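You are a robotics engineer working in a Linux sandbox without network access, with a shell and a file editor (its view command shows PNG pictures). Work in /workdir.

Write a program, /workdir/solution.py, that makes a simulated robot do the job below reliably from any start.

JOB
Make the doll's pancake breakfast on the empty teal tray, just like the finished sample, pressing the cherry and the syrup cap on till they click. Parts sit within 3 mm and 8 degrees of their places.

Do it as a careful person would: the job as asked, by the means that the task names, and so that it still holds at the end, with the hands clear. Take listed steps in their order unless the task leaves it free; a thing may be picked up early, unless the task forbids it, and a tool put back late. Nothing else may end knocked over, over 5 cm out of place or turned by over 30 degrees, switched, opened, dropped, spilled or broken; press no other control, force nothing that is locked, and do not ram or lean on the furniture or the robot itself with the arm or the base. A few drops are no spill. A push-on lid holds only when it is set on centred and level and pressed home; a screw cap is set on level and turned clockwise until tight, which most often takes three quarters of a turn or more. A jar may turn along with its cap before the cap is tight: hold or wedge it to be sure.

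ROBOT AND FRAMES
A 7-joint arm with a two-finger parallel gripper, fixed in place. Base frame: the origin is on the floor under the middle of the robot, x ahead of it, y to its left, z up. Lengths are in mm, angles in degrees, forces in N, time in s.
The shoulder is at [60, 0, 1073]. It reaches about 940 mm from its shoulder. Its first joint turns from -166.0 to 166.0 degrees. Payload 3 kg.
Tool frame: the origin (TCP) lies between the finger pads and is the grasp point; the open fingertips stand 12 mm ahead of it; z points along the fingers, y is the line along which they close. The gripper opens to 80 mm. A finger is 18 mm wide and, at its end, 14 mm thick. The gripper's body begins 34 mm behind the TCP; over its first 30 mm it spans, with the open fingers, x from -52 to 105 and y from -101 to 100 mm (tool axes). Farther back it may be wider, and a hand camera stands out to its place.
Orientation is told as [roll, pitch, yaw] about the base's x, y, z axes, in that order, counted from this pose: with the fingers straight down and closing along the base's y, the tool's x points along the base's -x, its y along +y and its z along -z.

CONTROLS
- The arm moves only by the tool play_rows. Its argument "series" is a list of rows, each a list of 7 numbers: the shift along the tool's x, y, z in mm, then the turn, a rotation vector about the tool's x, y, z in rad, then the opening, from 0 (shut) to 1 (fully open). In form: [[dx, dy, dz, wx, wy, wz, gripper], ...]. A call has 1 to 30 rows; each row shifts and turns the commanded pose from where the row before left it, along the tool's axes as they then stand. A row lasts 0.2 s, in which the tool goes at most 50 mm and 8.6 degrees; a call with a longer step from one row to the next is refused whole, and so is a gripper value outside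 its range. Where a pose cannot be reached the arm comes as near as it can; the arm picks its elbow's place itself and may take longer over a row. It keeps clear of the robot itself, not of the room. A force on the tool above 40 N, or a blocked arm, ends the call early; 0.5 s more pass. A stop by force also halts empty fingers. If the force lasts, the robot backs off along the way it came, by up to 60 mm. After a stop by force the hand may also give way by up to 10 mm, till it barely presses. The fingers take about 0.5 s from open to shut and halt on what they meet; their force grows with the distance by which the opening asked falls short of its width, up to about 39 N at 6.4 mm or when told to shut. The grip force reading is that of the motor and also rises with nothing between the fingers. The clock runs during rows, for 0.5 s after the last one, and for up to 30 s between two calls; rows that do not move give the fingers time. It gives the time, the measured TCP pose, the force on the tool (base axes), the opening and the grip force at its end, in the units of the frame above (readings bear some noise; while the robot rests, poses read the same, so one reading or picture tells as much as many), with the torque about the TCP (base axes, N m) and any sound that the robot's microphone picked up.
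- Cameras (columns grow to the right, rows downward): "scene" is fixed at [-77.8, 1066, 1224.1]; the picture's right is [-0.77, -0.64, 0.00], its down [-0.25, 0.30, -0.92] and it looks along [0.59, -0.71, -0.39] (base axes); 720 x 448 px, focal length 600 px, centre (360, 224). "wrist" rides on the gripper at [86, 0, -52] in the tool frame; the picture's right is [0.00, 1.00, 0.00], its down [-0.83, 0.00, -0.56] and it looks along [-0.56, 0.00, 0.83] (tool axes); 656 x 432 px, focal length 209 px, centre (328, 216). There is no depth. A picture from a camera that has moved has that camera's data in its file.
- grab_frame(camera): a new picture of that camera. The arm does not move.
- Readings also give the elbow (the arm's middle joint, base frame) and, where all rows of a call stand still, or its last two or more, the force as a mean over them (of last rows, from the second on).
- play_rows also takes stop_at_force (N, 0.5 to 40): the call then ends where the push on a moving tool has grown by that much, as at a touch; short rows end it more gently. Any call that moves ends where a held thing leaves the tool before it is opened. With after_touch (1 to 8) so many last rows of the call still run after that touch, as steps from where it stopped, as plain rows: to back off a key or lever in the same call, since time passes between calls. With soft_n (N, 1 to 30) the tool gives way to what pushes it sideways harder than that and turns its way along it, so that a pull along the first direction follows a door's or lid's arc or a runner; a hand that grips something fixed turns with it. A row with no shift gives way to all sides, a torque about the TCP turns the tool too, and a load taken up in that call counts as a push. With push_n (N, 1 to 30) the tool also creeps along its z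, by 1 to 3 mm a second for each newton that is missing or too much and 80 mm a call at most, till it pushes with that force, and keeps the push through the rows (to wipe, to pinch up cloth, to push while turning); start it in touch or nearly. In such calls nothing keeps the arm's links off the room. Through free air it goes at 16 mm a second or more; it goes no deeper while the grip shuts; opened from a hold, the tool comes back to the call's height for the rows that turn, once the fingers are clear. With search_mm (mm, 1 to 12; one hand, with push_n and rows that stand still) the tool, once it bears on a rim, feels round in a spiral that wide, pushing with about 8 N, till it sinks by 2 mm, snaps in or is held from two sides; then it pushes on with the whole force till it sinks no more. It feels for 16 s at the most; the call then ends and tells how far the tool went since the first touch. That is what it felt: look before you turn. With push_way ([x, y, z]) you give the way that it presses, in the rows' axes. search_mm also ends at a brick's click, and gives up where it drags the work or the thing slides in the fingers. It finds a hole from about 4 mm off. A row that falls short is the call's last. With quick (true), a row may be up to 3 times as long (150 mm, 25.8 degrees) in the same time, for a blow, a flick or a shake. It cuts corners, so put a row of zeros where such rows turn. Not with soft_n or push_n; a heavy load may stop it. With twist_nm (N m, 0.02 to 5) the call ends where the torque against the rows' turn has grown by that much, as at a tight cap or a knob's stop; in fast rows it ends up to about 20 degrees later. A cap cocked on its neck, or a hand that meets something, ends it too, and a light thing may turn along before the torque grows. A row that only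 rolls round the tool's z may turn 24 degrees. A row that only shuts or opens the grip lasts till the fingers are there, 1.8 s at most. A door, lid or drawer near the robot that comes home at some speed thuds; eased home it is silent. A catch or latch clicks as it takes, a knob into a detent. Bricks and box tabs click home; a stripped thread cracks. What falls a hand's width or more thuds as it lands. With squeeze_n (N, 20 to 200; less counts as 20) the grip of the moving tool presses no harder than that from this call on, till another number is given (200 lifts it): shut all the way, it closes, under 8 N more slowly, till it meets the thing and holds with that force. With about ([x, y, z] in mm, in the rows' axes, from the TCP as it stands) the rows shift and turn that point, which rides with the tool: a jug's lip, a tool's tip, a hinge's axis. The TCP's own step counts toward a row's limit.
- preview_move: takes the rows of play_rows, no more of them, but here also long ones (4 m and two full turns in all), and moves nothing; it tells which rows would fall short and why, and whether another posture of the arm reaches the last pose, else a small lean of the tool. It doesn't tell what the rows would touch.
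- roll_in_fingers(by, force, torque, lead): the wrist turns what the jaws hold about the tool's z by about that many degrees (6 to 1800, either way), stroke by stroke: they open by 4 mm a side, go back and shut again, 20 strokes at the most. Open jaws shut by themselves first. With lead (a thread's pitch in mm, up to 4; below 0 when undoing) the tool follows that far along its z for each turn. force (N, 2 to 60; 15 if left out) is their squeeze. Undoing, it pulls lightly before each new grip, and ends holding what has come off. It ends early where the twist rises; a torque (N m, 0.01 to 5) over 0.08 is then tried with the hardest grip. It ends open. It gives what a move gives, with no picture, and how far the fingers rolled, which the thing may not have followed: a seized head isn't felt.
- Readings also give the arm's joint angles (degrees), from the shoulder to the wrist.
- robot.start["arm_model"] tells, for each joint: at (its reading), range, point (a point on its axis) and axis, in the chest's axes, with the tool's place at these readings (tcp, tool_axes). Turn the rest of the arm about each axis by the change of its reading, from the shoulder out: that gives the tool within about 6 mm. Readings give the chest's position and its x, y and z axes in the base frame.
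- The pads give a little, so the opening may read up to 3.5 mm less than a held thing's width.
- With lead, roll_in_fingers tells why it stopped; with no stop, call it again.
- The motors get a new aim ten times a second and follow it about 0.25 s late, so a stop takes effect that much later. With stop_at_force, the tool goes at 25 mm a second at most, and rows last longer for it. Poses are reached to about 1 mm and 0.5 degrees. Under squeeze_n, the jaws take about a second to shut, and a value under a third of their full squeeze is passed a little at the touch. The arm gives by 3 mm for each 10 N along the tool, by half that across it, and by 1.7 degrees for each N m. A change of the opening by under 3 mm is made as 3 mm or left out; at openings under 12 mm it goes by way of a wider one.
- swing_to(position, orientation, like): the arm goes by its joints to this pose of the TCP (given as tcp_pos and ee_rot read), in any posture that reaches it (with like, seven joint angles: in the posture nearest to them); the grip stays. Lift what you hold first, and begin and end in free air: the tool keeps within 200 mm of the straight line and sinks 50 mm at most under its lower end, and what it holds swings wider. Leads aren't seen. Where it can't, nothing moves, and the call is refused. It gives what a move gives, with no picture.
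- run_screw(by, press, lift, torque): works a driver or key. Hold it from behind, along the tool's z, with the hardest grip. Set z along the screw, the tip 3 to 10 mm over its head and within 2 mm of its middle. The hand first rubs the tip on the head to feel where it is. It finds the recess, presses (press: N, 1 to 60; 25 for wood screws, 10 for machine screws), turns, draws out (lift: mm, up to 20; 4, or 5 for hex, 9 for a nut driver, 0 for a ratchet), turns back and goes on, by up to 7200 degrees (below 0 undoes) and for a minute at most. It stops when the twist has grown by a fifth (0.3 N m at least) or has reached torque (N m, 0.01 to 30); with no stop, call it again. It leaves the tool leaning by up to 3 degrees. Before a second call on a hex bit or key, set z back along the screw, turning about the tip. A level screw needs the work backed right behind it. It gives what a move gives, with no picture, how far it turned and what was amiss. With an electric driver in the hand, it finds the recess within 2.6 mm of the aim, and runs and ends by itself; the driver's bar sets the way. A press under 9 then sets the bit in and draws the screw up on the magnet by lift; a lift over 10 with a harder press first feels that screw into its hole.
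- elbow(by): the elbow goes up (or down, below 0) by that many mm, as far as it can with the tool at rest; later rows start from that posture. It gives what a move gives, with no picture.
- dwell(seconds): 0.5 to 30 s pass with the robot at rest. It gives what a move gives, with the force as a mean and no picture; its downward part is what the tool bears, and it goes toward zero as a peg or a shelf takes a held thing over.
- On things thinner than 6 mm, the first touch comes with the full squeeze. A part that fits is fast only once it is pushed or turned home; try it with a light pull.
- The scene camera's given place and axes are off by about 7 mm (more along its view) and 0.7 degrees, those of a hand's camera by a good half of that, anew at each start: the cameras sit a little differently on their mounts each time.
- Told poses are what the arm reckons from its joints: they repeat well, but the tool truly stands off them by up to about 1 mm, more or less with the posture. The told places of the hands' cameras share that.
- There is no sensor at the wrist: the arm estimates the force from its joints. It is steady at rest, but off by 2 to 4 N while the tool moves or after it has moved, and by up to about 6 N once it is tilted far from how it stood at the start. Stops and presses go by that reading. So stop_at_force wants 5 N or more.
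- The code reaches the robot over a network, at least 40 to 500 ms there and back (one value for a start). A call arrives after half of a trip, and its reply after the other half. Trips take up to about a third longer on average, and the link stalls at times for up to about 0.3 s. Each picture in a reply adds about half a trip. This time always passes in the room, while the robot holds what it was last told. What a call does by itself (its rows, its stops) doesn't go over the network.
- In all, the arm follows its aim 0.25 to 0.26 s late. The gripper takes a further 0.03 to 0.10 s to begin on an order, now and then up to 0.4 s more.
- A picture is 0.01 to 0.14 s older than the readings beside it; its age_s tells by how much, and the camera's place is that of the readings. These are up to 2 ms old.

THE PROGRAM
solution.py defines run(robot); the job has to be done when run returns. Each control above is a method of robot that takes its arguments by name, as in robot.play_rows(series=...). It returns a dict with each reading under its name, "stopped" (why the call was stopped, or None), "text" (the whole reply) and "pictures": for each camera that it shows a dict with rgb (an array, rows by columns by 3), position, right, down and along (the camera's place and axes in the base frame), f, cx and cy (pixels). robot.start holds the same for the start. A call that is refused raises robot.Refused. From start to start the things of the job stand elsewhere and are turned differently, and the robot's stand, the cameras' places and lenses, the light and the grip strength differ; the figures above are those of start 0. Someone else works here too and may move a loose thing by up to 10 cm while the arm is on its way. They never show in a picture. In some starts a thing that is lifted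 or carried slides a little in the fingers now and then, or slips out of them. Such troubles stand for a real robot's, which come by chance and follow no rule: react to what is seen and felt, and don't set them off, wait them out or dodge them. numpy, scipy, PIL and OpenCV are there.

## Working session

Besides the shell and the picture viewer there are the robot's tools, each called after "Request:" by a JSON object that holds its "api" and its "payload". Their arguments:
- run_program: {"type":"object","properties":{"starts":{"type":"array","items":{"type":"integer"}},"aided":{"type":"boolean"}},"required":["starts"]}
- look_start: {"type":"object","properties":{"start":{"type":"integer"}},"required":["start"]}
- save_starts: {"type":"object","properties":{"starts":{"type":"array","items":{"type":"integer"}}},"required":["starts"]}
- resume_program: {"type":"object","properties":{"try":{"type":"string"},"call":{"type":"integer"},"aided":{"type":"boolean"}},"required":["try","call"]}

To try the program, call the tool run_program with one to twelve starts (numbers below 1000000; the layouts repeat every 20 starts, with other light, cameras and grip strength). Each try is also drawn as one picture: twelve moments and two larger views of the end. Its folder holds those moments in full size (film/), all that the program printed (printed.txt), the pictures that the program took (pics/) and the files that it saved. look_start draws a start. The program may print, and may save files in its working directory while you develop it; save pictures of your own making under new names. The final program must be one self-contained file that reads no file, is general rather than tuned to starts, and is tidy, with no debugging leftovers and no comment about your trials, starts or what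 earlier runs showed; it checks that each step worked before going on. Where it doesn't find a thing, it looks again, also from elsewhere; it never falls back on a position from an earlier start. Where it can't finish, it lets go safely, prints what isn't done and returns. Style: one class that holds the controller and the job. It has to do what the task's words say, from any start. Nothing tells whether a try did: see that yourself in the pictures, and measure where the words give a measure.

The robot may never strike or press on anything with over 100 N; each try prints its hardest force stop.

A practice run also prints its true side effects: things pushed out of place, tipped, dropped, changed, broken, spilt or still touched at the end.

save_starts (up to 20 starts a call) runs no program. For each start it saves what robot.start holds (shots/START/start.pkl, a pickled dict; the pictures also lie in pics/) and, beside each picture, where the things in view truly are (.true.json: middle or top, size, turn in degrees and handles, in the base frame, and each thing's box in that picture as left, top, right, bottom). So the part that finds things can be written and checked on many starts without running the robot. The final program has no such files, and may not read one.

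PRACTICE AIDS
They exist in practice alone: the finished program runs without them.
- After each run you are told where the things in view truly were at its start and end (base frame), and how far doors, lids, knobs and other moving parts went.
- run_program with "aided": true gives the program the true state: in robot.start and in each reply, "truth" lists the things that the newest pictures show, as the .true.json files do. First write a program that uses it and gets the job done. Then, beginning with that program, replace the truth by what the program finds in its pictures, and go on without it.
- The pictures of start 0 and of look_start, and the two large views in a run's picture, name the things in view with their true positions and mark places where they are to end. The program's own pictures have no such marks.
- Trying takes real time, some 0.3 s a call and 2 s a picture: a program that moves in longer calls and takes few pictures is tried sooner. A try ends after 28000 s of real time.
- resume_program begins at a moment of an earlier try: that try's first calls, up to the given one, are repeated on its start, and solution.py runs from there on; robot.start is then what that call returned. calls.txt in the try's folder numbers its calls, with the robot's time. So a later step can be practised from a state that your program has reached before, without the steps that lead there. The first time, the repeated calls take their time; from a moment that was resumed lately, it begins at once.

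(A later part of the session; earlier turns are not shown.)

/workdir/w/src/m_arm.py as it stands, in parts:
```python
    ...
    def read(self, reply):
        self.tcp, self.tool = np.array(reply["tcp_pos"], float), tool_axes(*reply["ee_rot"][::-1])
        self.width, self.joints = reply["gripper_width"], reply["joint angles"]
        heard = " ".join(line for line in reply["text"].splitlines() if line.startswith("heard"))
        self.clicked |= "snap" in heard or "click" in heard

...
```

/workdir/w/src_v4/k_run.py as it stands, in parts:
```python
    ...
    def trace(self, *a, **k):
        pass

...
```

Request:
{"api": "run_program", "payload": {"starts": [10000,10020,10005,10006,10007,10011,10012,10015,10003,10013,10019,10016], "aided": true}}

```text
start 10000: the program ran to its end; ended at 831 s after 412 calls; force stops 0; side effects: none; picture: runs/052_start10000/film.png
truly, at the start (base frame, mm): doll breakfast tray middle [559.0, 474.0, 799.0], turned -45.0 degrees; large foam pancake middle [491.0, 646.0, 764.0], turned -106.0 degrees; large foam pancake middle [629.0, 289.0, 764.0], turned -2.0 degrees; medium foam pancake middle [815.0, 320.0, 764.0], turned -119.0 degrees; medium foam pancake middle [374.0, 487.0, 764.0], turned -23.0 degrees; small foam pancake middle [684.0, 366.0, 764.0], turned -90.0 degrees; small foam pancake middle [488.0, 303.0, 764.0], turned -147.0 degrees; foam cream swirl middle [431.0, 390.0, 765.0], turned 100.0 degrees; toy strawberry middle [404.0, 432.0, 770.0], turned 134.0 degrees; toy strawberry middle [450.0, 562.0, 770.0], turned -163.0 degrees; toy strawberry middle [762.0, 128.0, 770.0], turned 131.0 degrees; doll egg cup middle [678.0, 230.0, 770.0], turned 130.0 degrees; toy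 egg middle [592.0, 234.0, 771.0], turned -69.0 degrees; toy juice tumbler middle [862.0, 215.0, 776.0], turned 95.0 degrees; toy syrup bottle middle [536.0, 343.0, 781.0], turned 75.0 degrees; toy cherry middle [310.0, 511.0, 768.0], turned 112.0 degrees
truly, at the end (base frame, mm): doll breakfast tray middle [559.0, 475.0, 799.0], turned -45.0 degrees; large foam pancake middle [520.0, 514.0, 785.0], turned -132.0 degrees; large foam pancake middle [520.0, 515.0, 777.0], turned 44.0 degrees; medium foam pancake middle [520.0, 514.0, 793.0], turned -132.0 degrees; medium foam pancake middle [520.0, 514.0, 801.0], turned -3.0 degrees; small foam pancake middle [520.0, 514.0, 817.0], turned -42.0 degrees; small foam pancake middle [520.0, 514.0, 809.0], turned -98.0 degrees; foam cream swirl middle [520.0, 514.0, 826.0], turned 138.0 degrees; toy strawberry middle [537.0, 437.0, 781.0], turned -96.0 degrees; toy strawberry middle [587.0, 384.0, 781.0], turned -5.0 degrees; toy strawberry middle [562.0, 411.0, 781.0], turned 18.0 degrees; doll egg cup middle [596.0, 440.0, 779.0], turned -166.0 degrees; toy egg middle [595.0, 441.0, 791.0], turned -168.0 degrees; toy juice tumbler middle [646.0, 443.0, 785.0], turned -107.0 degrees; toy syrup bottle middle [599.0, 492.0, 790.0], turned -48.0 degrees; toy cherry middle [520.0, 514.0, 840.0], turned 131.0 degrees
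The breakfast is made.
JUDGE [] 1.6 t=830 pics=89

start 10020: the program ran to its end; ended at 754 s after 452 calls; force stops 0; side effects: none; picture: runs/052_start10020/film.png
truly, at the start (base frame, mm): doll breakfast tray middle [559.0, 474.0, 799.0], turned -45.0 degrees; large foam pancake middle [491.0, 646.0, 764.0], turned -106.0 degrees; large foam pancake middle [629.0, 289.0, 764.0], turned -2.0 degrees; medium foam pancake middle [815.0, 320.0, 764.0], turned -119.0 degrees; medium foam pancake middle [374.0, 487.0, 764.0], turned -23.0 degrees; small foam pancake middle [684.0, 366.0, 764.0], turned -90.0 degrees; small foam pancake middle [488.0, 303.0, 764.0], turned -147.0 degrees; foam cream swirl middle [431.0, 390.0, 765.0], turned 100.0 degrees; toy strawberry middle [404.0, 432.0, 770.0], turned 134.0 degrees; toy strawberry middle [450.0, 562.0, 770.0], turned -163.0 degrees; toy strawberry middle [762.0, 128.0, 770.0], turned 131.0 degrees; doll egg cup middle [678.0, 230.0, 770.0], turned 130.0 degrees; toy egg middle [592.0, 234.0, 771.0], turned -69.0 degrees; toy juice tumbler middle [862.0, 215.0, 776.0], turned 95.0 degrees; toy syrup bottle middle [536.0, 343.0, 781.0], turned 75.0 degrees; toy cherry middle [310.0, 511.0, 768.0], turned 112.0 degrees
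truly, at the end (base frame, mm): doll breakfast tray middle [559.0, 474.0, 799.0], turned -45.0 degrees; large foam pancake middle [519.0, 513.0, 777.0], turned -118.0 degrees; large foam pancake middle [519.0, 513.0, 785.0], turned 54.0 degrees; medium foam pancake middle [520.0, 513.0, 793.0], turned -132.0 degrees; medium foam pancake middle [520.0, 513.0, 801.0], turned -3.0 degrees; small foam pancake middle [520.0, 513.0, 817.0], turned -46.0 degrees; small foam pancake middle [520.0, 513.0, 809.0], turned -98.0 degrees; foam cream swirl middle [520.0, 513.0, 826.0], turned 141.0 degrees; toy strawberry middle [563.0, 409.0, 781.0], turned -14.0 degrees; toy strawberry middle [588.0, 384.0, 781.0], turned -10.0 degrees; toy strawberry middle [537.0, 435.0, 781.0], turned -65.0 degrees; doll egg cup middle [596.0, 440.0, 779.0], turned -166.0 degrees; toy egg middle [596.0, 441.0, 791.0], turned -167.0 degrees; toy juice tumbler middle [647.0, 443.0, 785.0], turned -108.0 degrees; toy syrup bottle middle [598.0, 492.0, 790.0], turned -45.0 degrees; toy cherry middle [520.0, 513.0, 840.0], turned 125.0 degrees
the cherry does not show clearly
The breakfast is made.
JUDGE [] 1.3 t=754 pics=105

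start 10005: the program ran to its end; ended at 865 s after 464 calls; force stops 0; side effects: none; picture: runs/052_start10005/film.png
truly, at the start (base frame, mm): doll breakfast tray middle [577.0, 457.0, 799.0], turned -45.0 degrees; large foam pancake middle [454.0, 404.0, 764.0], turned -66.0 degrees; large foam pancake middle [584.0, 254.0, 764.0], turned -50.0 degrees; medium foam pancake middle [722.0, 197.0, 764.0], turned -125.0 degrees; medium foam pancake middle [436.0, 549.0, 764.0], turned 0.0 degrees; small foam pancake middle [876.0, 252.0, 764.0], turned -84.0 degrees; small foam pancake middle [816.0, 76.0, 764.0], turned -14.0 degrees; foam cream swirl middle [486.0, 614.0, 765.0], turned -72.0 degrees; toy strawberry middle [497.0, 304.0, 770.0], turned 166.0 degrees; toy strawberry middle [687.0, 354.0, 770.0], turned -28.0 degrees; toy strawberry middle [544.0, 340.0, 770.0], turned -31.0 degrees; doll egg cup middle [853.0, 163.0, 770.0], turned 121.0 degrees; toy egg middle [715.0, 281.0, 771.0], turned 80.0 degrees; toy juice tumbler middle [758.0, 113.0, 776.0], turned 179.0 degrees; toy syrup bottle middle [648.0, 321.0, 781.0], turned -91.0 degrees; toy cherry middle [407.0, 473.0, 768.0], turned 34.0 degrees
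truly, at the end (base frame, mm): doll breakfast tray middle [576.0, 457.0, 799.0], turned -44.0 degrees; large foam pancake middle [537.0, 496.0, 777.0], turned -31.0 degrees; large foam pancake middle [537.0, 496.0, 785.0], turned 1.0 degrees; medium foam pancake middle [537.0, 496.0, 793.0], turned -65.0 degrees; medium foam pancake middle [537.0, 496.0, 801.0], turned 36.0 degrees; small foam pancake middle [537.0, 496.0, 809.0], turned -141.0 degrees; small foam pancake middle [537.0, 496.0, 817.0], turned 52.0 degrees; foam cream swirl middle [537.0, 496.0, 826.0], turned -108.0 degrees; toy strawberry middle [555.0, 418.0, 781.0], turned -49.0 degrees; toy strawberry middle [607.0, 368.0, 781.0], turned 168.0 degrees; toy strawberry middle [580.0, 393.0, 781.0], turned -165.0 degrees; doll egg cup middle [614.0, 423.0, 779.0], turned -57.0 degrees; toy egg middle [614.0, 424.0, 791.0], turned -19.0 degrees; toy juice tumbler middle [664.0, 428.0, 785.0], turned 111.0 degrees; toy syrup bottle middle [617.0, 475.0, 790.0], turned -44.0 degrees; toy cherry middle [537.0, 496.0, 840.0], turned 88.0 degrees
The breakfast is made.
JUDGE [] 1.8 t=864 pics=111

start 10006: the program ran to its end; ended at 808 s after 453 calls; force stops 0; side effects: none; picture: runs/052_start10006/film.png
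truly, at the start (base frame, mm): doll breakfast tray middle [577.0, 471.0, 799.0], turned -45.0 degrees; large foam pancake middle [417.0, 556.0, 764.0], turned -45.0 degrees; large foam pancake middle [748.0, 187.0, 764.0], turned -45.0 degrees; medium foam pancake middle [766.0, 279.0, 764.0], turned -114.0 degrees; medium foam pancake middle [415.0, 409.0, 764.0], turned -44.0 degrees; small foam pancake middle [878.0, 244.0, 764.0], turned 39.0 degrees; small foam pancake middle [689.0, 339.0, 764.0], turned -99.0 degrees; foam cream swirl middle [516.0, 370.0, 765.0], turned 55.0 degrees; toy strawberry middle [642.0, 290.0, 770.0], turned -8.0 degrees; toy strawberry middle [510.0, 600.0, 770.0], turned -14.0 degrees; toy strawberry middle [683.0, 228.0, 770.0], turned -44.0 degrees; doll egg cup middle [535.0, 273.0, 770.0], turned 32.0 degrees; toy egg middle [483.0, 285.0, 771.0], turned 101.0 degrees; toy juice tumbler middle [896.0, 182.0, 776.0], turned -34.0 degrees; toy syrup bottle middle [700.0, 149.0, 781.0], turned -168.0 degrees; toy cherry middle [464.0, 619.0, 768.0], turned -171.0 degrees
truly, at the end (base frame, mm): doll breakfast tray middle [577.0, 471.0, 799.0], turned -45.0 degrees; large foam pancake middle [538.0, 509.0, 785.0], turned -19.0 degrees; large foam pancake middle [538.0, 509.0, 777.0], turned 17.0 degrees; medium foam pancake middle [537.0, 509.0, 793.0], turned -52.0 degrees; medium foam pancake middle [537.0, 509.0, 801.0], turned -24.0 degrees; small foam pancake middle [538.0, 509.0, 809.0], turned -17.0 degrees; small foam pancake middle [538.0, 509.0, 817.0], turned -48.0 degrees; foam cream swirl middle [538.0, 509.0, 826.0], turned 102.0 degrees; toy strawberry middle [554.0, 431.0, 781.0], turned 132.0 degrees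; toy strawberry middle [580.0, 406.0, 781.0], turned -155.0 degrees; toy strawberry middle [606.0, 381.0, 781.0], turned 124.0 degrees; doll egg cup middle [614.0, 437.0, 779.0], turned -14.0 degrees; toy egg middle [614.0, 436.0, 791.0], turned 9.0 degrees; toy juice tumbler middle [664.0, 440.0, 785.0], turned 85.0 degrees; toy syrup bottle middle [617.0, 488.0, 790.0], turned -37.0 degrees; toy cherry middle [537.0, 509.0, 840.0], turned 173.0 degrees
the strawberry does not show clearly
The breakfast is made.
JUDGE ['syrup bo 1 t0 yaw 8.0'] 1.7 t=807 pics=101

start 10007: the program ran to its end; ended at 726 s after 429 calls; force stops 0; side effects: none; picture: runs/052_start10007/film.png
truly, at the start (base frame, mm): doll breakfast tray middle [453.0, 438.0, 799.0], turned -45.0 degrees; large foam pancake middle [335.0, 557.0, 764.0], turned -88.0 degrees; large foam pancake middle [426.0, 300.0, 764.0], turned -48.0 degrees; medium foam pancake middle [672.0, 228.0, 764.0], turned 20.0 degrees; medium foam pancake middle [258.0, 471.0, 764.0], turned -38.0 degrees; small foam pancake middle [762.0, 186.0, 764.0], turned -21.0 degrees; small foam pancake middle [587.0, 127.0, 764.0], turned 70.0 degrees; foam cream swirl middle [368.0, 369.0, 765.0], turned -38.0 degrees; toy strawberry middle [561.0, 184.0, 770.0], turned 46.0 degrees; toy strawberry middle [494.0, 202.0, 770.0], turned 15.0 degrees; toy strawberry middle [546.0, 273.0, 770.0], turned 42.0 degrees; doll egg cup middle [305.0, 366.0, 770.0], turned 56.0 degrees; toy egg middle [471.0, 242.0, 771.0], turned -92.0 degrees; toy juice tumbler middle [621.0, 340.0, 776.0], turned -151.0 degrees; toy syrup bottle middle [636.0, 86.0, 781.0], turned -54.0 degrees; toy cherry middle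 [413.0, 601.0, 768.0], turned 111.0 degrees
truly, at the end (base frame, mm): doll breakfast tray middle [480.0, 410.0, 799.0], turned -45.0 degrees; large foam pancake middle [441.0, 449.0, 785.0], turned -71.0 degrees; large foam pancake middle [441.0, 449.0, 777.0], turned -14.0 degrees; medium foam pancake middle [441.0, 449.0, 801.0], turned 90.0 degrees; medium foam pancake middle [442.0, 448.0, 793.0], turned -25.0 degrees; small foam pancake middle [441.0, 448.0, 809.0], turned 46.0 degrees; small foam pancake middle [442.0, 448.0, 817.0], turned 145.0 degrees; foam cream swirl middle [441.0, 449.0, 826.0], turned 13.0 degrees; toy strawberry middle [458.0, 371.0, 781.0], turned -155.0 degrees; toy strawberry middle [484.0, 346.0, 781.0], turned -108.0 degrees; toy strawberry middle [509.0, 320.0, 781.0], turned -118.0 degrees; doll egg cup middle [517.0, 376.0, 779.0], turned 84.0 degrees; toy egg middle [517.0, 376.0, 791.0], turned 162.0 degrees; toy juice tumbler middle [568.0, 379.0, 785.0], turned 105.0 degrees; toy syrup bottle middle [521.0, 427.0, 790.0], turned -47.0 degrees; toy cherry middle [441.0, 448.0, 840.0], turned 83.0 degrees
The breakfast is made.
JUDGE [] 1.5 t=726 pics=97

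start 10011: the program ran to its end; ended at 748 s after 443 calls; force stops 0; side effects: none; picture: runs/052_start10011/film.png
truly, at the start (base frame, mm): doll breakfast tray middle [348.0, 463.0, 799.0], turned -44.0 degrees; large foam pancake middle [288.0, 623.0, 764.0], turned 139.0 degrees; large foam pancake middle [481.0, 208.0, 764.0], turned 123.0 degrees; medium foam pancake middle [565.0, 114.0, 764.0], turned 150.0 degrees; medium foam pancake middle [129.0, 473.0, 764.0], turned 131.0 degrees; small foam pancake middle [495.0, 366.0, 764.0], turned -34.0 degrees; small foam pancake middle [439.0, 330.0, 764.0], turned 47.0 degrees; foam cream swirl middle [310.0, 265.0, 765.0], turned 119.0 degrees; toy strawberry middle [240.0, 383.0, 770.0], turned 165.0 degrees; toy strawberry middle [388.0, 285.0, 770.0], turned -93.0 degrees; toy strawberry middle [306.0, 372.0, 770.0], turned 36.0 degrees; doll egg cup middle [546.0, 187.0, 770.0], turned -125.0 degrees; toy egg middle [498.0, 276.0, 771.0], turned 168.0 degrees; toy juice tumbler middle [567.0, 321.0, 776.0], turned 103.0 degrees; toy syrup bottle middle [468.0, 134.0, 781.0], turned 125.0 degrees; toy cherry middle [196.0, 437.0, 768.0], turned 6.0 degrees
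truly, at the end (base frame, mm): doll breakfast tray middle [348.0, 463.0, 799.0], turned -44.0 degrees; large foam pancake middle [308.0, 502.0, 785.0], turned -156.0 degrees; large foam pancake middle [308.0, 502.0, 777.0], turned 179.0 degrees; medium foam pancake middle [308.0, 502.0, 793.0], turned -138.0 degrees; medium foam pancake middle [308.0, 502.0, 801.0], turned 129.0 degrees; small foam pancake middle [308.0, 501.0, 809.0], turned 17.0 degrees; small foam pancake middle [308.0, 502.0, 817.0], turned 77.0 degrees; foam cream swirl middle [308.0, 501.0, 826.0], turned 158.0 degrees; toy strawberry middle [352.0, 400.0, 781.0], turned 15.0 degrees; toy strawberry middle [377.0, 374.0, 781.0], turned 136.0 degrees; toy strawberry middle [326.0, 424.0, 781.0], turned -154.0 degrees; doll egg cup middle [385.0, 430.0, 779.0], turned 17.0 degrees; toy egg middle [385.0, 430.0, 791.0], turned 59.0 degrees; toy juice tumbler middle [435.0, 433.0, 785.0], turned 14.0 degrees; toy syrup bottle middle [386.0, 481.0, 790.0], turned -43.0 degrees; toy cherry middle [308.0, 502.0, 840.0], turned 43.0 degrees
the bottle's label faces the wrong way
The breakfast is made.
JUDGE [] 1.6 t=748 pics=97

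start 10012: the program ran to its end; ended at 748 s after 423 calls; force stops 0; side effects: none; picture: runs/052_start10012/film.png
truly, at the start (base frame, mm): doll breakfast tray middle [589.0, 439.0, 799.0], turned -46.0 degrees; large foam pancake middle [453.0, 523.0, 764.0], turned -45.0 degrees; large foam pancake middle [631.0, 221.0, 764.0], turned -4.0 degrees; medium foam pancake middle [762.0, 62.0, 764.0], turned 142.0 degrees; medium foam pancake middle [420.0, 385.0, 764.0], turned 145.0 degrees; small foam pancake middle [898.0, 230.0, 764.0], turned -65.0 degrees; small foam pancake middle [796.0, 143.0, 764.0], turned -24.0 degrees; foam cream swirl middle [511.0, 312.0, 765.0], turned 61.0 degrees; toy strawberry middle [437.0, 448.0, 770.0], turned -6.0 degrees; toy strawberry middle [749.0, 340.0, 770.0], turned -151.0 degrees; toy strawberry middle [708.0, 163.0, 770.0], turned 99.0 degrees; doll egg cup middle [719.0, 279.0, 770.0], turned -125.0 degrees; toy egg middle [730.0, 213.0, 771.0], turned -70.0 degrees; toy juice tumbler middle [667.0, 311.0, 776.0], turned 37.0 degrees; toy syrup bottle middle [795.0, 244.0, 781.0], turned -90.0 degrees; toy cherry middle [334.0, 493.0, 768.0], turned -134.0 degrees
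truly, at the end (base frame, mm): doll breakfast tray middle [589.0, 439.0, 799.0], turned -46.0 degrees; large foam pancake middle [551.0, 479.0, 777.0], turned -30.0 degrees; large foam pancake middle [550.0, 479.0, 785.0], turned 51.0 degrees; medium foam pancake middle [550.0, 479.0, 793.0], turned -134.0 degrees; medium foam pancake middle [551.0, 479.0, 801.0], turned -167.0 degrees; small foam pancake middle [550.0, 479.0, 817.0], turned -107.0 degrees; small foam pancake middle [550.0, 479.0, 809.0], turned 46.0 degrees; foam cream swirl middle [551.0, 479.0, 826.0], turned 103.0 degrees; toy strawberry middle [591.0, 375.0, 781.0], turned -104.0 degrees; toy strawberry middle [566.0, 401.0, 781.0], turned -9.0 degrees; toy strawberry middle [615.0, 349.0, 781.0], turned -24.0 degrees; doll egg cup middle [625.0, 405.0, 779.0], turned -168.0 degrees; toy egg middle [625.0, 404.0, 791.0], turned -168.0 degrees; toy juice tumbler middle [675.0, 406.0, 785.0], turned -77.0 degrees; toy syrup bottle middle [629.0, 455.0, 790.0], turned -47.0 degrees; toy cherry middle [551.0, 479.0, 840.0], turned -116.0 degrees
The breakfast is made.
JUDGE [] 1.5 t=748 pics=89

start 10015: the program ran to its end; ended at 1075 s after 543 calls; force stops 0; side effects: none; picture: runs/052_start10015/film.png
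truly, at the start (base frame, mm): doll breakfast tray middle [541.0, 488.0, 799.0], turned -43.0 degrees; large foam pancake middle [402.0, 585.0, 764.0], turned 177.0 degrees; large foam pancake middle [702.0, 234.0, 764.0], turned -5.0 degrees; medium foam pancake middle [743.0, 362.0, 764.0], turned 161.0 degrees; medium foam pancake middle [338.0, 506.0, 764.0], turned 22.0 degrees; small foam pancake middle [739.0, 143.0, 764.0], turned -132.0 degrees; small foam pancake middle [680.0, 406.0, 764.0], turned 71.0 degrees; foam cream swirl middle [375.0, 435.0, 765.0], turned -92.0 degrees; toy strawberry middle [520.0, 356.0, 770.0], turned -61.0 degrees; toy strawberry middle [646.0, 163.0, 770.0], turned 94.0 degrees; toy strawberry middle [417.0, 390.0, 770.0], turned -118.0 degrees; doll egg cup middle [545.0, 306.0, 770.0], turned 91.0 degrees; toy egg middle [794.0, 287.0, 771.0], turned 50.0 degrees; toy juice tumbler middle [590.0, 260.0, 776.0], turned -135.0 degrees; toy syrup bottle middle [782.0, 179.0, 781.0], turned 82.0 degrees; toy cherry middle [444.0, 430.0, 768.0], turned -153.0 degrees
truly, at the end (base frame, mm): doll breakfast tray middle [541.0, 488.0, 799.0], turned -43.0 degrees; large foam pancake middle [500.0, 526.0, 785.0], turned -155.0 degrees; large foam pancake middle [501.0, 526.0, 777.0], turned 51.0 degrees; medium foam pancake middle [500.0, 526.0, 793.0], turned -142.0 degrees; medium foam pancake middle [500.0, 526.0, 801.0], turned 43.0 degrees; small foam pancake middle [501.0, 526.0, 817.0], turned -44.0 degrees; small foam pancake middle [501.0, 526.0, 809.0], turned 97.0 degrees; foam cream swirl middle [501.0, 526.0, 826.0], turned -64.0 degrees; toy strawberry middle [547.0, 424.0, 781.0], turned 155.0 degrees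; toy strawberry middle [573.0, 399.0, 781.0], turned -34.0 degrees; toy strawberry middle [520.0, 449.0, 781.0], turned 27.0 degrees; doll egg cup middle [579.0, 456.0, 779.0], turned 146.0 degrees; toy egg middle [579.0, 455.0, 791.0], turned -160.0 degrees; toy juice tumbler middle [629.0, 460.0, 785.0], turned 143.0 degrees; toy syrup bottle middle [580.0, 507.0, 790.0], turned -43.0 degrees; toy cherry middle [501.0, 526.0, 840.0], turned -115.0 degrees
the bottle's label faces the wrong way
the syrup bottle does not go onto its seat
the bottle's label faces the wrong way
the bottle's label faces the wrong way
the bottle's label faces the wrong way
The breakfast is made.
JUDGE [] 1.1 t=1074 pics=118

start 10003: the program ran to its end; ended at 697 s after 420 calls; force stops 0; side effects: none; picture: runs/052_start10003/film.png
truly, at the start (base frame, mm): doll breakfast tray middle [419.0, 478.0, 799.0], turned -46.0 degrees; large foam pancake middle [285.0, 582.0, 764.0], turned -32.0 degrees; large foam pancake middle [423.0, 299.0, 764.0], turned -25.0 degrees; medium foam pancake middle [578.0, 300.0, 764.0], turned 26.0 degrees; medium foam pancake middle [267.0, 406.0, 764.0], turned 121.0 degrees; small foam pancake middle [702.0, 285.0, 764.0], turned 53.0 degrees; small foam pancake middle [507.0, 323.0, 764.0], turned -132.0 degrees; foam cream swirl middle [351.0, 321.0, 765.0], turned -43.0 degrees; toy strawberry middle [198.0, 461.0, 770.0], turned -90.0 degrees; toy strawberry middle [350.0, 623.0, 770.0], turned -168.0 degrees; toy strawberry middle [556.0, 369.0, 770.0], turned 124.0 degrees; doll egg cup middle [568.0, 145.0, 770.0], turned 90.0 degrees; toy egg middle [716.0, 124.0, 771.0], turned -124.0 degrees; toy juice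 tumbler middle [494.0, 231.0, 776.0], turned 53.0 degrees; toy syrup bottle middle [646.0, 261.0, 781.0], turned -19.0 degrees; toy cherry middle [335.0, 413.0, 768.0], turned -26.0 degrees
truly, at the end (base frame, mm): doll breakfast tray middle [419.0, 478.0, 799.0], turned -46.0 degrees; large foam pancake middle [381.0, 518.0, 785.0], turned -22.0 degrees; large foam pancake middle [381.0, 518.0, 777.0], turned 15.0 degrees; medium foam pancake middle [380.0, 518.0, 801.0], turned 88.0 degrees; medium foam pancake middle [381.0, 517.0, 793.0], turned 133.0 degrees; small foam pancake middle [381.0, 518.0, 817.0], turned 118.0 degrees; small foam pancake middle [381.0, 517.0, 809.0], turned -84.0 degrees; foam cream swirl middle [381.0, 518.0, 826.0], turned -19.0 degrees; toy strawberry middle [446.0, 388.0, 781.0], turned 108.0 degrees; toy strawberry middle [396.0, 439.0, 781.0], turned -111.0 degrees; toy strawberry middle [421.0, 413.0, 781.0], turned -4.0 degrees; doll egg cup middle [454.0, 443.0, 779.0], turned 157.0 degrees; toy egg middle [455.0, 442.0, 791.0], turned 143.0 degrees; toy juice tumbler middle [506.0, 445.0, 785.0], turned -35.0 degrees; toy syrup bottle middle [459.0, 495.0, 790.0], turned -47.0 degrees; toy cherry middle [381.0, 518.0, 840.0], turned 18.0 degrees
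The breakfast is made.
JUDGE [] 1.4 t=697 pics=89

start 10013: the program ran to its end; ended at 791 s after 444 calls; force stops 0; side effects: none; picture: runs/052_start10013/film.png
truly, at the start (base frame, mm): doll breakfast tray middle [454.0, 442.0, 799.0], turned -45.0 degrees; large foam pancake middle [275.0, 441.0, 764.0], turned -27.0 degrees; large foam pancake middle [504.0, 197.0, 764.0], turned -37.0 degrees; medium foam pancake middle [576.0, 245.0, 764.0], turned -148.0 degrees; medium foam pancake middle [326.0, 537.0, 764.0], turned 149.0 degrees; small foam pancake middle [561.0, 157.0, 764.0], turned 140.0 degrees; small foam pancake middle [694.0, 102.0, 764.0], turned -95.0 degrees; foam cream swirl middle [335.0, 339.0, 765.0], turned -138.0 degrees; toy strawberry middle [306.0, 376.0, 770.0], turned 19.0 degrees; toy strawberry middle [375.0, 593.0, 770.0], turned -6.0 degrees; toy strawberry middle [649.0, 39.0, 770.0], turned 161.0 degrees; doll egg cup middle [701.0, 220.0, 770.0], turned 92.0 degrees; toy egg middle [592.0, 78.0, 771.0], turned -159.0 degrees; toy juice tumbler middle [753.0, 133.0, 776.0], turned -42.0 degrees; toy syrup bottle middle [635.0, 301.0, 781.0], turned -93.0 degrees; toy cherry middle [170.0, 526.0, 768.0], turned -103.0 degrees
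truly, at the end (base frame, mm): doll breakfast tray middle [454.0, 442.0, 799.0], turned -45.0 degrees; large foam pancake middle [415.0, 481.0, 785.0], turned 2.0 degrees; large foam pancake middle [415.0, 481.0, 777.0], turned 9.0 degrees; medium foam pancake middle [415.0, 481.0, 801.0], turned -97.0 degrees; medium foam pancake middle [415.0, 480.0, 793.0], turned 171.0 degrees; small foam pancake middle [415.0, 480.0, 817.0], turned -149.0 degrees; small foam pancake middle [415.0, 480.0, 809.0], turned -20.0 degrees; foam cream swirl middle [415.0, 480.0, 826.0], turned -103.0 degrees; toy strawberry middle [458.0, 377.0, 781.0], turned -104.0 degrees; toy strawberry middle [432.0, 403.0, 781.0], turned 129.0 degrees; toy strawberry middle [483.0, 352.0, 781.0], turned 45.0 degrees; doll egg cup middle [491.0, 408.0, 779.0], turned 56.0 degrees; toy egg middle [491.0, 408.0, 791.0], turned 90.0 degrees; toy juice tumbler middle [542.0, 411.0, 785.0], turned -114.0 degrees; toy syrup bottle middle [494.0, 459.0, 790.0], turned -45.0 degrees; toy cherry middle [415.0, 480.0, 840.0], turned -98.0 degrees
the strawberry does not show clearly
The breakfast is made.
JUDGE [] 1.3 t=791 pics=101

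start 10019: the program ran to its end; ended at 888 s after 538 calls; force stops 0; side effects: none; picture: runs/052_start10019/film.png
truly, at the start (base frame, mm): doll breakfast tray middle [452.0, 297.0, 799.0], turned -45.0 degrees; large foam pancake middle [328.0, 412.0, 764.0], turned -28.0 degrees; large foam pancake middle [674.0, 103.0, 764.0], turned -179.0 degrees; medium foam pancake middle [425.0, 142.0, 764.0], turned 157.0 degrees; medium foam pancake middle [276.0, 341.0, 764.0], turned -46.0 degrees; small foam pancake middle [598.0, 76.0, 764.0], turned 133.0 degrees; small foam pancake middle [566.0, -30.0, 764.0], turned 60.0 degrees; foam cream swirl middle [344.0, 194.0, 765.0], turned 62.0 degrees; toy strawberry middle [648.0, 183.0, 770.0], turned 116.0 degrees; toy strawberry middle [556.0, 126.0, 770.0], turned 178.0 degrees; toy strawberry middle [366.0, 238.0, 770.0], turned 168.0 degrees; doll egg cup middle [486.0, 22.0, 770.0], turned -89.0 degrees; toy egg middle [523.0, 60.0, 771.0], turned -142.0 degrees; toy juice tumbler middle [589.0, 236.0, 776.0], turned 143.0 degrees; toy syrup bottle middle [655.0, -43.0, 781.0], turned 32.0 degrees; toy cherry middle [391.0, 442.0, 768.0], turned 169.0 degrees
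truly, at the end (base frame, mm): doll breakfast tray middle [452.0, 297.0, 799.0], turned -45.0 degrees; large foam pancake middle [413.0, 336.0, 785.0], turned -9.0 degrees; large foam pancake middle [413.0, 336.0, 777.0], turned -104.0 degrees; medium foam pancake middle [413.0, 336.0, 793.0], turned -140.0 degrees; medium foam pancake middle [413.0, 336.0, 801.0], turned -31.0 degrees; small foam pancake middle [413.0, 336.0, 817.0], turned -148.0 degrees; small foam pancake middle [413.0, 336.0, 809.0], turned 146.0 degrees; foam cream swirl middle [413.0, 335.0, 826.0], turned 113.0 degrees; toy strawberry middle [456.0, 232.0, 781.0], turned -10.0 degrees; toy strawberry middle [430.0, 258.0, 781.0], turned -27.0 degrees; toy strawberry middle [482.0, 207.0, 781.0], turned 26.0 degrees; doll egg cup middle [489.0, 263.0, 779.0], turned -5.0 degrees; toy egg middle [490.0, 262.0, 791.0], turned 132.0 degrees; toy juice tumbler middle [540.0, 266.0, 785.0], turned 13.0 degrees; toy syrup bottle middle [492.0, 314.0, 790.0], turned -39.0 degrees; toy cherry middle [413.0, 336.0, 840.0], turned 144.0 degrees
the syrup bottle does not show clearly
the syrup bottle does not go onto its seat
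the bottle's label faces the wrong way
the bottle's label faces the wrong way
the bottle's label faces the wrong way
The breakfast is made.
JUDGE [] 1.6 t=888 pics=122

start 10016: the program ran to its end; ended at 848 s after 475 calls; force stops 0; side effects: none; picture: runs/052_start10016/film.png
truly, at the start (base frame, mm): doll breakfast tray middle [417.0, 544.0, 799.0], turned -45.0 degrees; large foam pancake middle [342.0, 695.0, 764.0], turned -122.0 degrees; large foam pancake middle [477.0, 277.0, 764.0], turned 46.0 degrees; medium foam pancake middle [639.0, 374.0, 764.0], turned 74.0 degrees; medium foam pancake middle [244.0, 595.0, 764.0], turned 60.0 degrees; small foam pancake middle [395.0, 413.0, 764.0], turned 177.0 degrees; small foam pancake middle [655.0, 293.0, 764.0], turned 118.0 degrees; foam cream swirl middle [354.0, 352.0, 765.0], turned 59.0 degrees; toy strawberry middle [473.0, 371.0, 770.0], turned 22.0 degrees; toy strawberry middle [487.0, 409.0, 770.0], turned 139.0 degrees; toy strawberry middle [289.0, 457.0, 770.0], turned -130.0 degrees; doll egg cup middle [725.0, 284.0, 770.0], turned 154.0 degrees; toy egg middle [608.0, 429.0, 771.0], turned 174.0 degrees; toy juice tumbler middle [556.0, 304.0, 776.0], turned 16.0 degrees; toy syrup bottle middle [548.0, 451.0, 781.0], turned 162.0 degrees; toy cherry middle [188.0, 562.0, 768.0], turned -126.0 degrees
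truly, at the end (base frame, mm): doll breakfast tray middle [417.0, 545.0, 799.0], turned -45.0 degrees; large foam pancake middle [378.0, 583.0, 785.0], turned -83.0 degrees; large foam pancake middle [378.0, 583.0, 777.0], turned 94.0 degrees; medium foam pancake middle [378.0, 583.0, 801.0], turned 105.0 degrees; medium foam pancake middle [378.0, 583.0, 793.0], turned 70.0 degrees; small foam pancake middle [378.0, 583.0, 817.0], turned 136.0 degrees; small foam pancake middle [377.0, 583.0, 809.0], turned 173.0 degrees; foam cream swirl middle [378.0, 583.0, 826.0], turned 89.0 degrees; toy strawberry middle [395.0, 506.0, 781.0], turned 165.0 degrees; toy strawberry middle [420.0, 480.0, 781.0], turned -2.0 degrees; toy strawberry middle [446.0, 455.0, 781.0], turned 52.0 degrees; doll egg cup middle [454.0, 511.0, 779.0], turned -67.0 degrees; toy egg middle [453.0, 511.0, 791.0], turned 59.0 degrees; toy juice tumbler middle [504.0, 514.0, 785.0], turned -72.0 degrees; toy syrup bottle middle [457.0, 562.0, 790.0], turned -43.0 degrees; toy cherry middle [378.0, 583.0, 840.0], turned -121.0 degrees
the tumbler does not show clearly
the small pancake slipped out
The breakfast is made.
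JUDGE [] 1.4 t=848 pics=107
```

```bash
cd /workdir/runs; for r in 052_start10006 052_start10015 052_start10019; do echo == $r; grep "labelfit\|label e\|trouble\|picked yaw=[-0-9]\|syrup bottle" $r/trace.txt | grep -v "survey\|near" | cut -c1-170; done
```

```text
== 052_start10006
[40 p18 t76] labelfit n=10 e=(125.45,0.69) true=123.45
[40 p18 t76] grasp kind=syrup bottle at=[699.9,149.7,759.9] score=0.79 room=10.61 att=(83.17,0)
[51 p21 t127] labelfit n=13 e=(128.45,0.70) true=123.45
[51 p21 t127] picked yaw=211.62 foot=[-0.0,0.0,21.7] w=20.60
[55 p22 t135] hover step=syrup bottle plan={cost=-10.85 room=6.48 lift=0.00 attitude=(211.62,0)} tray=[-0.4,-0.6,-0.2,0.0] marks=80
[63 p24 t149] labelfit n=1 e=(-4.55,0.89) true=-5.55
[63 p24 t149] label error=-4.55 shown=0.89
[112 p34 t240] trouble text=the strawberry does not show clearly
[453 p101 t807] judge kind=syrup bottle off=[0.3,0.3,-0.5] tilt=0 yaw=8.00
== 052_start10015
[40 p18 t85] labelfit n=10 e=(-123.38,0.04) true=-125.38
[40 p18 t85] grasp kind=syrup bottle at=[782.2,178.7,759.3] score=0.78 room=11.63 att=(-11.10,0)
[52 p21 t143] labelfit n=13 e=(-89.38,0.00) true=-125.38
[52 p21 t143] picked yaw=-100.48 foot=[0.5,-0.0,20.9] w=21.40
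[56 p22 t151] hover step=syrup bottle plan={cost=-5.10 room=6.33 lift=0.00 attitude=(34.52,0)} tray=[0.5,0.3,0.2,-0.1] marks=146
[64 p24 t164] labelfit n=1 e=(109.62,0.00) true=-170.38
[64 p24 t164] label error=109.62 shown=0.00
[66 p25 t170] labelfit n=2 e=(-172.38,0.87) true=-170.38
[66 p25 t170] label error=-172.38 shown=0.87
[66 p25 t170] trouble text=the bottle's label faces the wrong way
[67 p25 t173] labelfit n=2 e=(-172.38,0.87) true=-170.38
[67 p25 t173] grasp kind=syrup bottle at=[580.3,506.1,768.5] score=1.00 room=11.18 att=(224.21,0)
[77 p28 t189] labelfit n=5 e=(-169.38,0.97) true=-170.38
[77 p28 t189] picked yaw=54.83 foot=[-0.4,-0.0,21.7] w=21.10
[81 p29 t199] hover step=syrup bottle plan={cost=-7.16 room=8.04 lift=0.00 attitude=(49.83,0)} tray=[0.3,0.4,0.5,-0.1] marks=154
[85 p29 t208] trouble text=the syrup bottle does not go onto its seat
[92 p29 t225] labelfit n=0 e=(-138.38,0.00) true=93.62
[92 p29 t225] grasp kind=syrup bottle at=[781.6,178.6,759.4] score=0.50 room=11.07 att=(168.90,0)
[104 p32 t250] labelfit n=3 e=(96.62,0.02) true=94.62
[104 p32 t250] picked yaw=265.52 foot=[0.1,0.0,21.0] w=21.30
[108 p33 t258] hover step=syrup bottle plan={cost=-5.43 room=7.43 lift=0.00 attitude=(230.52,0)} tray=[-1.2,-0.5,-0.0,-0.3] marks=100
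[116 p35 t275] labelfit n=1 e=(32.62,0.61) true=32.62
[116 p35 t275] label error=32.62 shown=0.61
[116 p35 t275] trouble text=the bottle's label faces the wrong way
[117 p35 t277] labelfit n=1 e=(32.62,0.61) true=32.62
[117 p35 t277] grasp kind=syrup bottle at=[579.9,505.0,768.3] score=1.00 room=12.14 att=(44.17,0)
[127 p38 t294] labelfit n=4 e=(30.62,0.84) true=32.62
[127 p38 t294] picked yaw=74.79 foot=[-0.1,0.0,21.8] w=21.30
[131 p39 t299] hover step=syrup bottle plan={cost=-7.26 room=8.42 lift=0.00 attitude=(49.79,0)} tray=[0.2,0.2,0.3,-0.1] marks=159
[139 p41 t311] labelfit n=1 e=(25.62,0.70) true=26.62
[139 p41 t311] label error=25.62 shown=0.70
[139 p41 t311] trouble text=the bottle's label faces the wrong way
[140 p41 t314] labelfit n=1 e=(25.62,0.70) true=26.62
[140 p41 t314] grasp kind=syrup bottle at=[580.6,506.2,768.4] score=1.00 room=10.92 att=(44.20,0)
[150 p44 t330] labelfit n=4 e=(24.62,0.89) true=26.62
[150 p44 t330] picked yaw=68.82 foot=[-0.2,-0.0,21.4] w=21.30
[154 p45 t336] hover step=syrup bottle plan={cost=-7.37 room=9.55 lift=0.00 attitude=(48.82,0)} tray=[0.0,0.0,0.3,-0.1] marks=138
[162 p47 t348] labelfit n=1 e=(21.62,0.74) true=21.62
[162 p47 t348] label error=21.62 shown=0.74
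[162 p47 t348] trouble text=the bottle's label faces the wrong way
[163 p47 t350] labelfit n=1 e=(21.62,0.74) true=21.62
[163 p47 t350] grasp kind=syrup bottle at=[581.0,505.9,768.5] score=1.00 room=6.07 att=(204.16,10)
[173 p50 t372] labelfit n=4 e=(21.62,0.74) true=21.62
[173 p50 t372] picked yaw=225.78 foot=[-4.0,0.0,22.1] w=21.10
[177 p51 t377] hover step=syrup bottle plan={cost=-9.91 room=4.80 lift=0.00 attitude=(225.78,10)} tray=[-0.9,-0.6,-0.2,-0.4] marks=93
[185 p53 t395] labelfit n=1 e=(0.62,0.87) true=-0.38
[185 p53 t395] label error=0.62 shown=0.87
[543 p118 t1074] judge kind=syrup bottle off=[-0.4,0.5,-0.5] tilt=0 yaw=0.00
== 052_start10019
[40 p18 t76] labelfit n=10 e=(-79.95,0.01) true=-76.95
[40 p18 t76] grasp kind=syrup bottle at=[653.8,-43.3,759.9] score=0.55 room=17.05 att=(105.84,0)
[47 p20 t118] trouble text=the syrup bottle does not show clearly
[48 p20 t121] labelfit n=2 e=(-84.95,0.81) true=-83.95
[48 p20 t121] grasp kind=syrup bottle at=[609.5,-78.0,760.0] score=0.50 room=33.64 att=(111.93,0)
[59 p23 t136] labelfit n=5 e=(-84.95,1.00) true=-83.95
[59 p23 t136] picked yaw=26.98 foot=[0.2,-0.0,21.1] w=20.90
[63 p24 t145] hover step=syrup bottle plan={cost=-11.40 room=4.93 lift=0.00 attitude=(26.98,0)} tray=[0.5,0.5,0.0,-0.1] marks=133
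[67 p24 t151] trouble text=the syrup bottle does not go onto its seat
[74 p24 t166] labelfit n=0 e=(-139.95,0.00) true=86.05
[74 p24 t166] grasp kind=syrup bottle at=[609.3,-78.1,760.0] score=0.50 room=22.13 att=(-3.08,0)
[85 p27 t182] labelfit n=3 e=(86.05,0.67) true=86.05
[85 p27 t182] picked yaw=82.97 foot=[-0.0,-0.0,20.9] w=21.20
[89 p28 t188] hover step=syrup bottle plan={cost=-7.06 room=8.82 lift=0.00 attitude=(47.97,0)} tray=[0.3,0.6,-0.2,0.0] marks=147
[97 p30 t197] labelfit n=1 e=(36.05,0.57) true=36.05
[97 p30 t197] label error=36.05 shown=0.57
[99 p31 t203] labelfit n=2 e=(38.05,0.55) true=36.05
[99 p31 t203] label error=38.05 shown=0.55
[101 p32 t207] labelfit n=3 e=(38.05,0.56) true=36.05
[101 p32 t207] label error=38.05 shown=0.56
[103 p33 t213] labelfit n=4 e=(36.05,0.97) true=36.05
[103 p33 t213] label error=36.05 shown=0.97
[103 p33 t213] trouble text=the bottle's label faces the wrong way
[104 p33 t214] labelfit n=4 e=(36.05,0.97) true=36.05
[104 p33 t214] grasp kind=syrup bottle at=[491.4,314.2,768.7] score=1.00 room=11.42 att=(46.08,0)
[114 p36 t229] labelfit n=7 e=(36.05,1.00) true=36.05
[114 p36 t229] picked yaw=82.13 foot=[0.1,-0.0,21.6] w=21.20
[118 p37 t233] hover step=syrup bottle plan={cost=-7.08 room=10.01 lift=0.00 attitude=(47.13,0)} tray=[0.5,0.5,-0.3,0.1] marks=139
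[126 p39 t242] labelfit n=1 e=(34.05,0.60) true=34.05
[126 p39 t242] label error=34.05 shown=0.60
[128 p40 t248] labelfit n=2 e=(35.05,0.59) true=34.05
[128 p40 t248] label error=35.05 shown=0.59
[130 p41 t252] labelfit n=3 e=(36.05,0.58) true=34.05
[130 p41 t252] label error=36.05 shown=0.58
[132 p42 t258] labelfit n=4 e=(34.05,0.97) true=34.05
[132 p42 t258] label error=34.05 shown=0.97
[132 p42 t258] trouble text=the bottle's label faces the wrong way
[133 p42 t259] labelfit n=4 e=(34.05,0.97) true=34.05
[133 p42 t259] grasp kind=syrup bottle at=[492.5,314.2,768.4] score=1.00 room=9.23 att=(221.00,0)
[144 p45 t281] labelfit n=7 e=(33.05,0.96) true=35.05
[144 p45 t281] picked yaw=254.05 foot=[-0.6,-0.0,20.9] w=21.40
[148 p46 t284] hover step=syrup bottle plan={cost=-5.47 room=8.94 lift=0.00 attitude=(219.05,0)} tray=[0.0,-0.7,-0.2,-0.6] marks=94
[156 p48 t298] labelfit n=1 e=(36.05,0.57) true=36.05
[156 p48 t298] label error=36.05 shown=0.57
[158 p49 t305] labelfit n=2 e=(38.05,0.55) true=36.05
[158 p49 t305] label error=38.05 shown=0.55
[160 p50 t308] labelfit n=3 e=(38.05,0.55) true=36.05
[160 p50 t308] label error=38.05 shown=0.55
[162 p51 t314] labelfit n=4 e=(35.05,0.96) true=36.05
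[162 p51 t314] label error=35.05 shown=0.96
[162 p51 t314] trouble text=the bottle's label faces the wrong way
[163 p51 t316] labelfit n=4 e=(35.05,0.96) true=36.05
[163 p51 t316] grasp kind=syrup bottle at=[491.6,313.0,768.6] score=1.00 room=4.21 att=(185.96,10)
[175 p54 t337] labelfit n=7 e=(37.05,0.96) true=36.05
[175 p54 t337] picked yaw=223.01 foot=[-4.6,0.0,22.0] w=21.20
[179 p55 t341] hover step=syrup bottle plan={cost=-11.06 room=6.78 lift=0.00 attitude=(223.01,10)} tray=[0.5,0.1,-0.4,0.3] marks=92
[188 p57 t357] labelfit n=1 e=(-4.95,0.88) true=-5.95
[188 p57 t357] label error=-4.95 shown=0.88
[538 p122 t888] judge kind=syrup bottle off=[0.3,0.3,-0.5] tilt=0 yaw=6.00
```

```bash
cd /workdir/runs; python - <<'EOF'
import glob,re,numpy as np
rows=[]
for d in sorted(glob.glob('04[356]_*')+glob.glob('05[12]_*')+glob.glob('038_*')):
    try: T=open(d+'/trace.txt').read()
    except: continue
    m=re.findall(r'labelfit n=(\d+) e=\((\S+?),(\S+?)\) true=(\S+)\n[^\n]*label error',T)
    j=re.search(r'judge kind=syrup bottle.*yaw=(\S+)',T)
    if not m or not j: continue
    n,e,s,t=m[-1]
    try: rows.append((float(e),float(t),-float(j.group(1)),T.count('wrong way')))
    except: pass
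a=np.array(rows); print(len(a))
print('meas-true',np.round(np.sort(a[:,0]-a[:,1]),1))
print('final-true',np.round(np.sort(a[:,2]-a[:,1]),1))
print('meas',np.round(np.sort(a[:,0]),1)); print('final',np.sort(a[:,2])); print('regrips',np.bincount(a[:,3].astype(int)))
EOF
grep -n "syrup cap" 052_start10006/trace.txt | cut -c1-200; tail -22 052_start10006/moves.txt | cut -c1-200; grep -n "def plan_grasp" -A32 ../w/src/p_plan.py
```

```text
61
meas-true [-1. -1. -1. -1. -1. -1. -1. -1. -1. -1. -1. -1.  0.  0.  0.  0.  0.  0.
  0.  0.  0.  0.  0.  0.  0.  0.  0.  0.  0.  0.  0.  0.  0.  0.  0.  0.
  0.  0.  0.  0.  0.  0.  0.  0.  0.  1.  1.  1.  1.  1.  1.  1.  1.  1.
  1.  1.  1.  1.  1.  1.  1.]
final-true [-6.2 -2.9 -2.9 -2.7 -2.4 -2.2 -2.  -2.  -1.9 -1.7 -1.6 -1.6 -1.5 -1.2
 -1.2 -1.2 -1.1 -1.  -1.  -1.  -0.8 -0.8 -0.7 -0.6 -0.3 -0.3 -0.3 -0.2
 -0.1 -0.1 -0.1 -0.  -0.  -0.  -0.  -0.  -0.   0.   0.1  0.1  0.1  0.1
  0.2  0.2  0.2  0.2  0.4  0.4  0.7  0.8  0.8  0.9  0.9  0.9  1.   1.
  1.1  1.3  1.4  1.4  3.3]
meas [-5.  -4.6 -3.9 -3.1 -3.  -3.  -2.2 -2.1 -2.  -2.  -1.8 -1.  -1.  -1.
 -1.  -0.9 -0.8 -0.8 -0.7 -0.7 -0.7 -0.4 -0.4 -0.3 -0.3 -0.2 -0.2 -0.2
 -0.1 -0.1 -0.1 -0.1 -0.1 -0.   0.   0.2  0.3  0.6  0.6  0.6  0.6  0.8
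  1.   1.   1.1  1.1  1.2  1.2  1.7  1.7  2.   2.2  2.2  2.6  2.7  3.
  3.2  3.5  3.8  3.9  4.1]
final [-8. -6. -5. -4. -3. -3. -3. -3. -3. -3. -2. -2. -2. -2. -2. -2. -2. -2.
 -1. -1. -1. -1. -1. -1. -1. -1. -1. -0. -0. -0. -0. -0. -0. -0. -0. -0.
 -0. -0. -0. -0. -0. -0.  1.  1.  1.  1.  1.  1.  1.  1.  1.  1.  2.  2.
  2.  3.  3.  4.  4.  4.  5.]
regrips [50  8  1  1  1]
102:[427 p96 t769] grasp kind=syrup cap at=[617.1,320.1,759.9] score=0.94 room=17.27 att=(74.88,0)
103:[432 p98 t775] near foot=[617.2,320.1,759.9] kind=syrup cap scores=(1.00,1.00)
105:[441 p99 t790] hover step=syrup cap plan={cost=-9.96 room=3.28 lift=0 attitude=(26.33,0)} tray=[-0.2,-0.1,-0.7,0.1] marks=148
426 3 None 768.6 [536.2, 510.1, 906.5] [-0.1, 0.0, 142.2] [1.3, -1.0, -1.5] 26.2 0.1 q 2.4  None  [] 
428 12 None 772.1 [581.8, 418.7, 879.5] [-0.1, -0.3, 74.9] [0.1, -1.1, 1.0] 23.4 0.1 q -11.1  None  [] 
430 5 None 773.9 [617.3, 320.5, 879.8] [-0.1, -0.3, 75.0] [-0.8, -1.4, -2.6] 23.4 0.1 q -11.9  None  [] 
431 3 None 775.1 [617.2, 320.2, 827.1] [0.0, -0.2, 74.9] [1.4, -2.4, -1.1] 23.4 0.1 q -11.8  None  [] 
433 3 None 777.5 [617.3, 320.1, 790.7] [0.0, -0.2, 74.9] [-1.6, -1.8, -0.2] 23.4 0.0 q -10.5  None  [] 
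434 5 6.0 779.1 [617.0, 319.9, 780.1] [0.0, -0.2, 74.9] [0.5, -1.3, -0.1] 23.4 0.0 q -10.1  None  [] 
435 7 6.0 781.1 [617.3, 320.2, 775.0] [0.0, -0.2, 74.9] [-0.6, -2.6, 0.4] 23.4 0.1 q -10.0  None  [] 
436 3 None 782.8 [617.4, 320.6, 775.2] [-0.2, 0.2, 74.9] [0.8, -1.9, 0.0] 12.6 18.4 q -10.3  None  [] 
437 4 None 784.3 [617.6, 320.5, 817.3] [0.1, 0.3, 74.9] [-0.3, -1.3, 0.7] 12.6 17.8 q -10.9  None  [] 
438 7 None 786.5 [616.9, 398.7, 817.8] [0.1, 0.2, 52.5] [0.7, -2.2, -1.9] 12.6 18.0 q -14.7  None  [] 
439 3 None 787.7 [616.8, 398.6, 840.6] [0.1, 0.2, 52.5] [-1.0, -1.6, -0.3] 12.6 17.8 q -15.1  None  [] 
440 7 None 789.7 [615.2, 488.4, 840.8] [0.1, 0.0, 26.7] [1.4, -1.6, -0.4] 12.6 18.0 q -17.6  None  [] 
442 3 None 791.2 [615.3, 488.2, 835.5] [0.1, 0.0, 26.2] [0.3, -3.4, -0.5] 12.6 18.0 q -17.6  None  [] 
443 13 6.0 794.3 [615.6, 488.6, 821.0] [0.1, 0.0, 26.2] [0.3, -1.2, 2.3] 12.6 17.2 q -17.1  stopped in row 12: the force on the tool changed by as much as was asked; the commanded pose now lies on the
444 4 6.0 795.7 [615.8, 488.9, 820.7] [0.1, -0.1, 26.2] [-0.6, -2.0, 6.4] 12.6 18.0 q -17.0  None  [] 
445 9 12 798.2 [617.1, 489.4, 819.4] [0.2, -0.4, 26.2] [-2.3, -3.2, 12.8] 12.6 18.0 q -16.9  None  ['heard: snap'] 
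446 2 None 799.2 [616.6, 489.1, 819.0] [0.1, -0.3, 26.2] [1.6, -1.7, 4.2] 12.6 18.1 q -16.9  None  [] 
447 3 None 801.0 [616.6, 489.0, 819.3] [0.1, -0.3, 26.2] [0.9, -2.0, -1.6] 22.8 0.0 q -16.9  None  [] 
448 4 None 802.5 [615.8, 488.1, 836.4] [-0.2, 0.3, 26.7] [-0.3, -1.5, -1.4] 22.8 0.1 q -17.1  None  [] 
449 3 None 803.7 [615.7, 489.4, 877.0] [-0.1, 0.1, 26.2] [-0.1, -0.8, -0.3] 22.8 0.1 q -17.6  None  [] 
451 4 None 805.4 [616.4, 488.6, 958.6] [-0.1, 0.1, 26.2] [0.3, -1.5, -0.9] 22.8 0.1 q -18.2  None  [] 
452 7 None 807.4 [574.6, 465.3, 940.4] [0.0, 20.0, 42.2] [0.3, -0.9, -0.3] 22.8 0.0 q -14.1  None  [] 
45:    def plan_grasp(self, part, seat, spin, slope=np.zeros(3)):
46-        """The attitude with most room round a part; with spin, one that lets it be turned so far.
47-
48-        slope is the level part of a leaning part's axis: the fingers then close across it.
49-        """
50-        points, plans = self.obstacles(part), []
51-        around_part, around_seat = self.near(points, part.foot), self.near(points, seat)
52-        boxes = self.hand_boxes(2 * part.kind.radius + 10)
53-        for pitch in (0, 10, 20, 30, 40, 50):
54-            lean = np.radians(pitch)
55-            offset = (part.kind.tip + 12 * np.cos(lean) + 9 * np.sin(lean)) * UP
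56-            for twist in TWISTS:
57-                attitude = (self.heading(part.foot) + twist, pitch)
58-                axes = tool_axes(*attitude)
59-                strain = max(self.strain(part.foot + lift, axes) for lift in (offset, TRAVEL * UP))
60-                if strain > 30:
61-                    continue
62-                room = self.clearance(around_part, part.foot + offset, axes, boxes)
63-                cost = (0.2 * pitch - min(room, 10) - 3 * min(room, 3) + 0.4 * strain
64-                        + 2 * max(0, strain - 20) + 0.005 * abs(twist - 45)
65-                        + 150 * (axes[:, 1] @ slope) ** 2
66-                        + 3 * sum(abs(wrapped(attitude[0] - yaw)) < 30 for yaw in self.tried))
67-                if spin is not None:
68-                    axes = tool_axes(attitude[0] + spin, pitch)
69-                    cost += 6 * (not TWISTS[0] <= self.twist(seat, attitude[0] + spin) <= TWISTS[-1]
70-                                 or self.clearance(around_seat, seat + offset, axes, boxes) < 4)
71-                plans.append(SimpleNamespace(cost=cost, room=room, offset=offset, attitude=attitude))
72-        if not plans:
73-            raise Trouble(f"the {part.kind.name} is out of reach")
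74-        return min(plans, key=lambda plan: plan.cost)
75-
76-    def plan_release(self, seat, lifts=(0,), yaw=None):
77-        """The attitude with most room at a seat, near a yaw if given, and how far above it to let go."""
```

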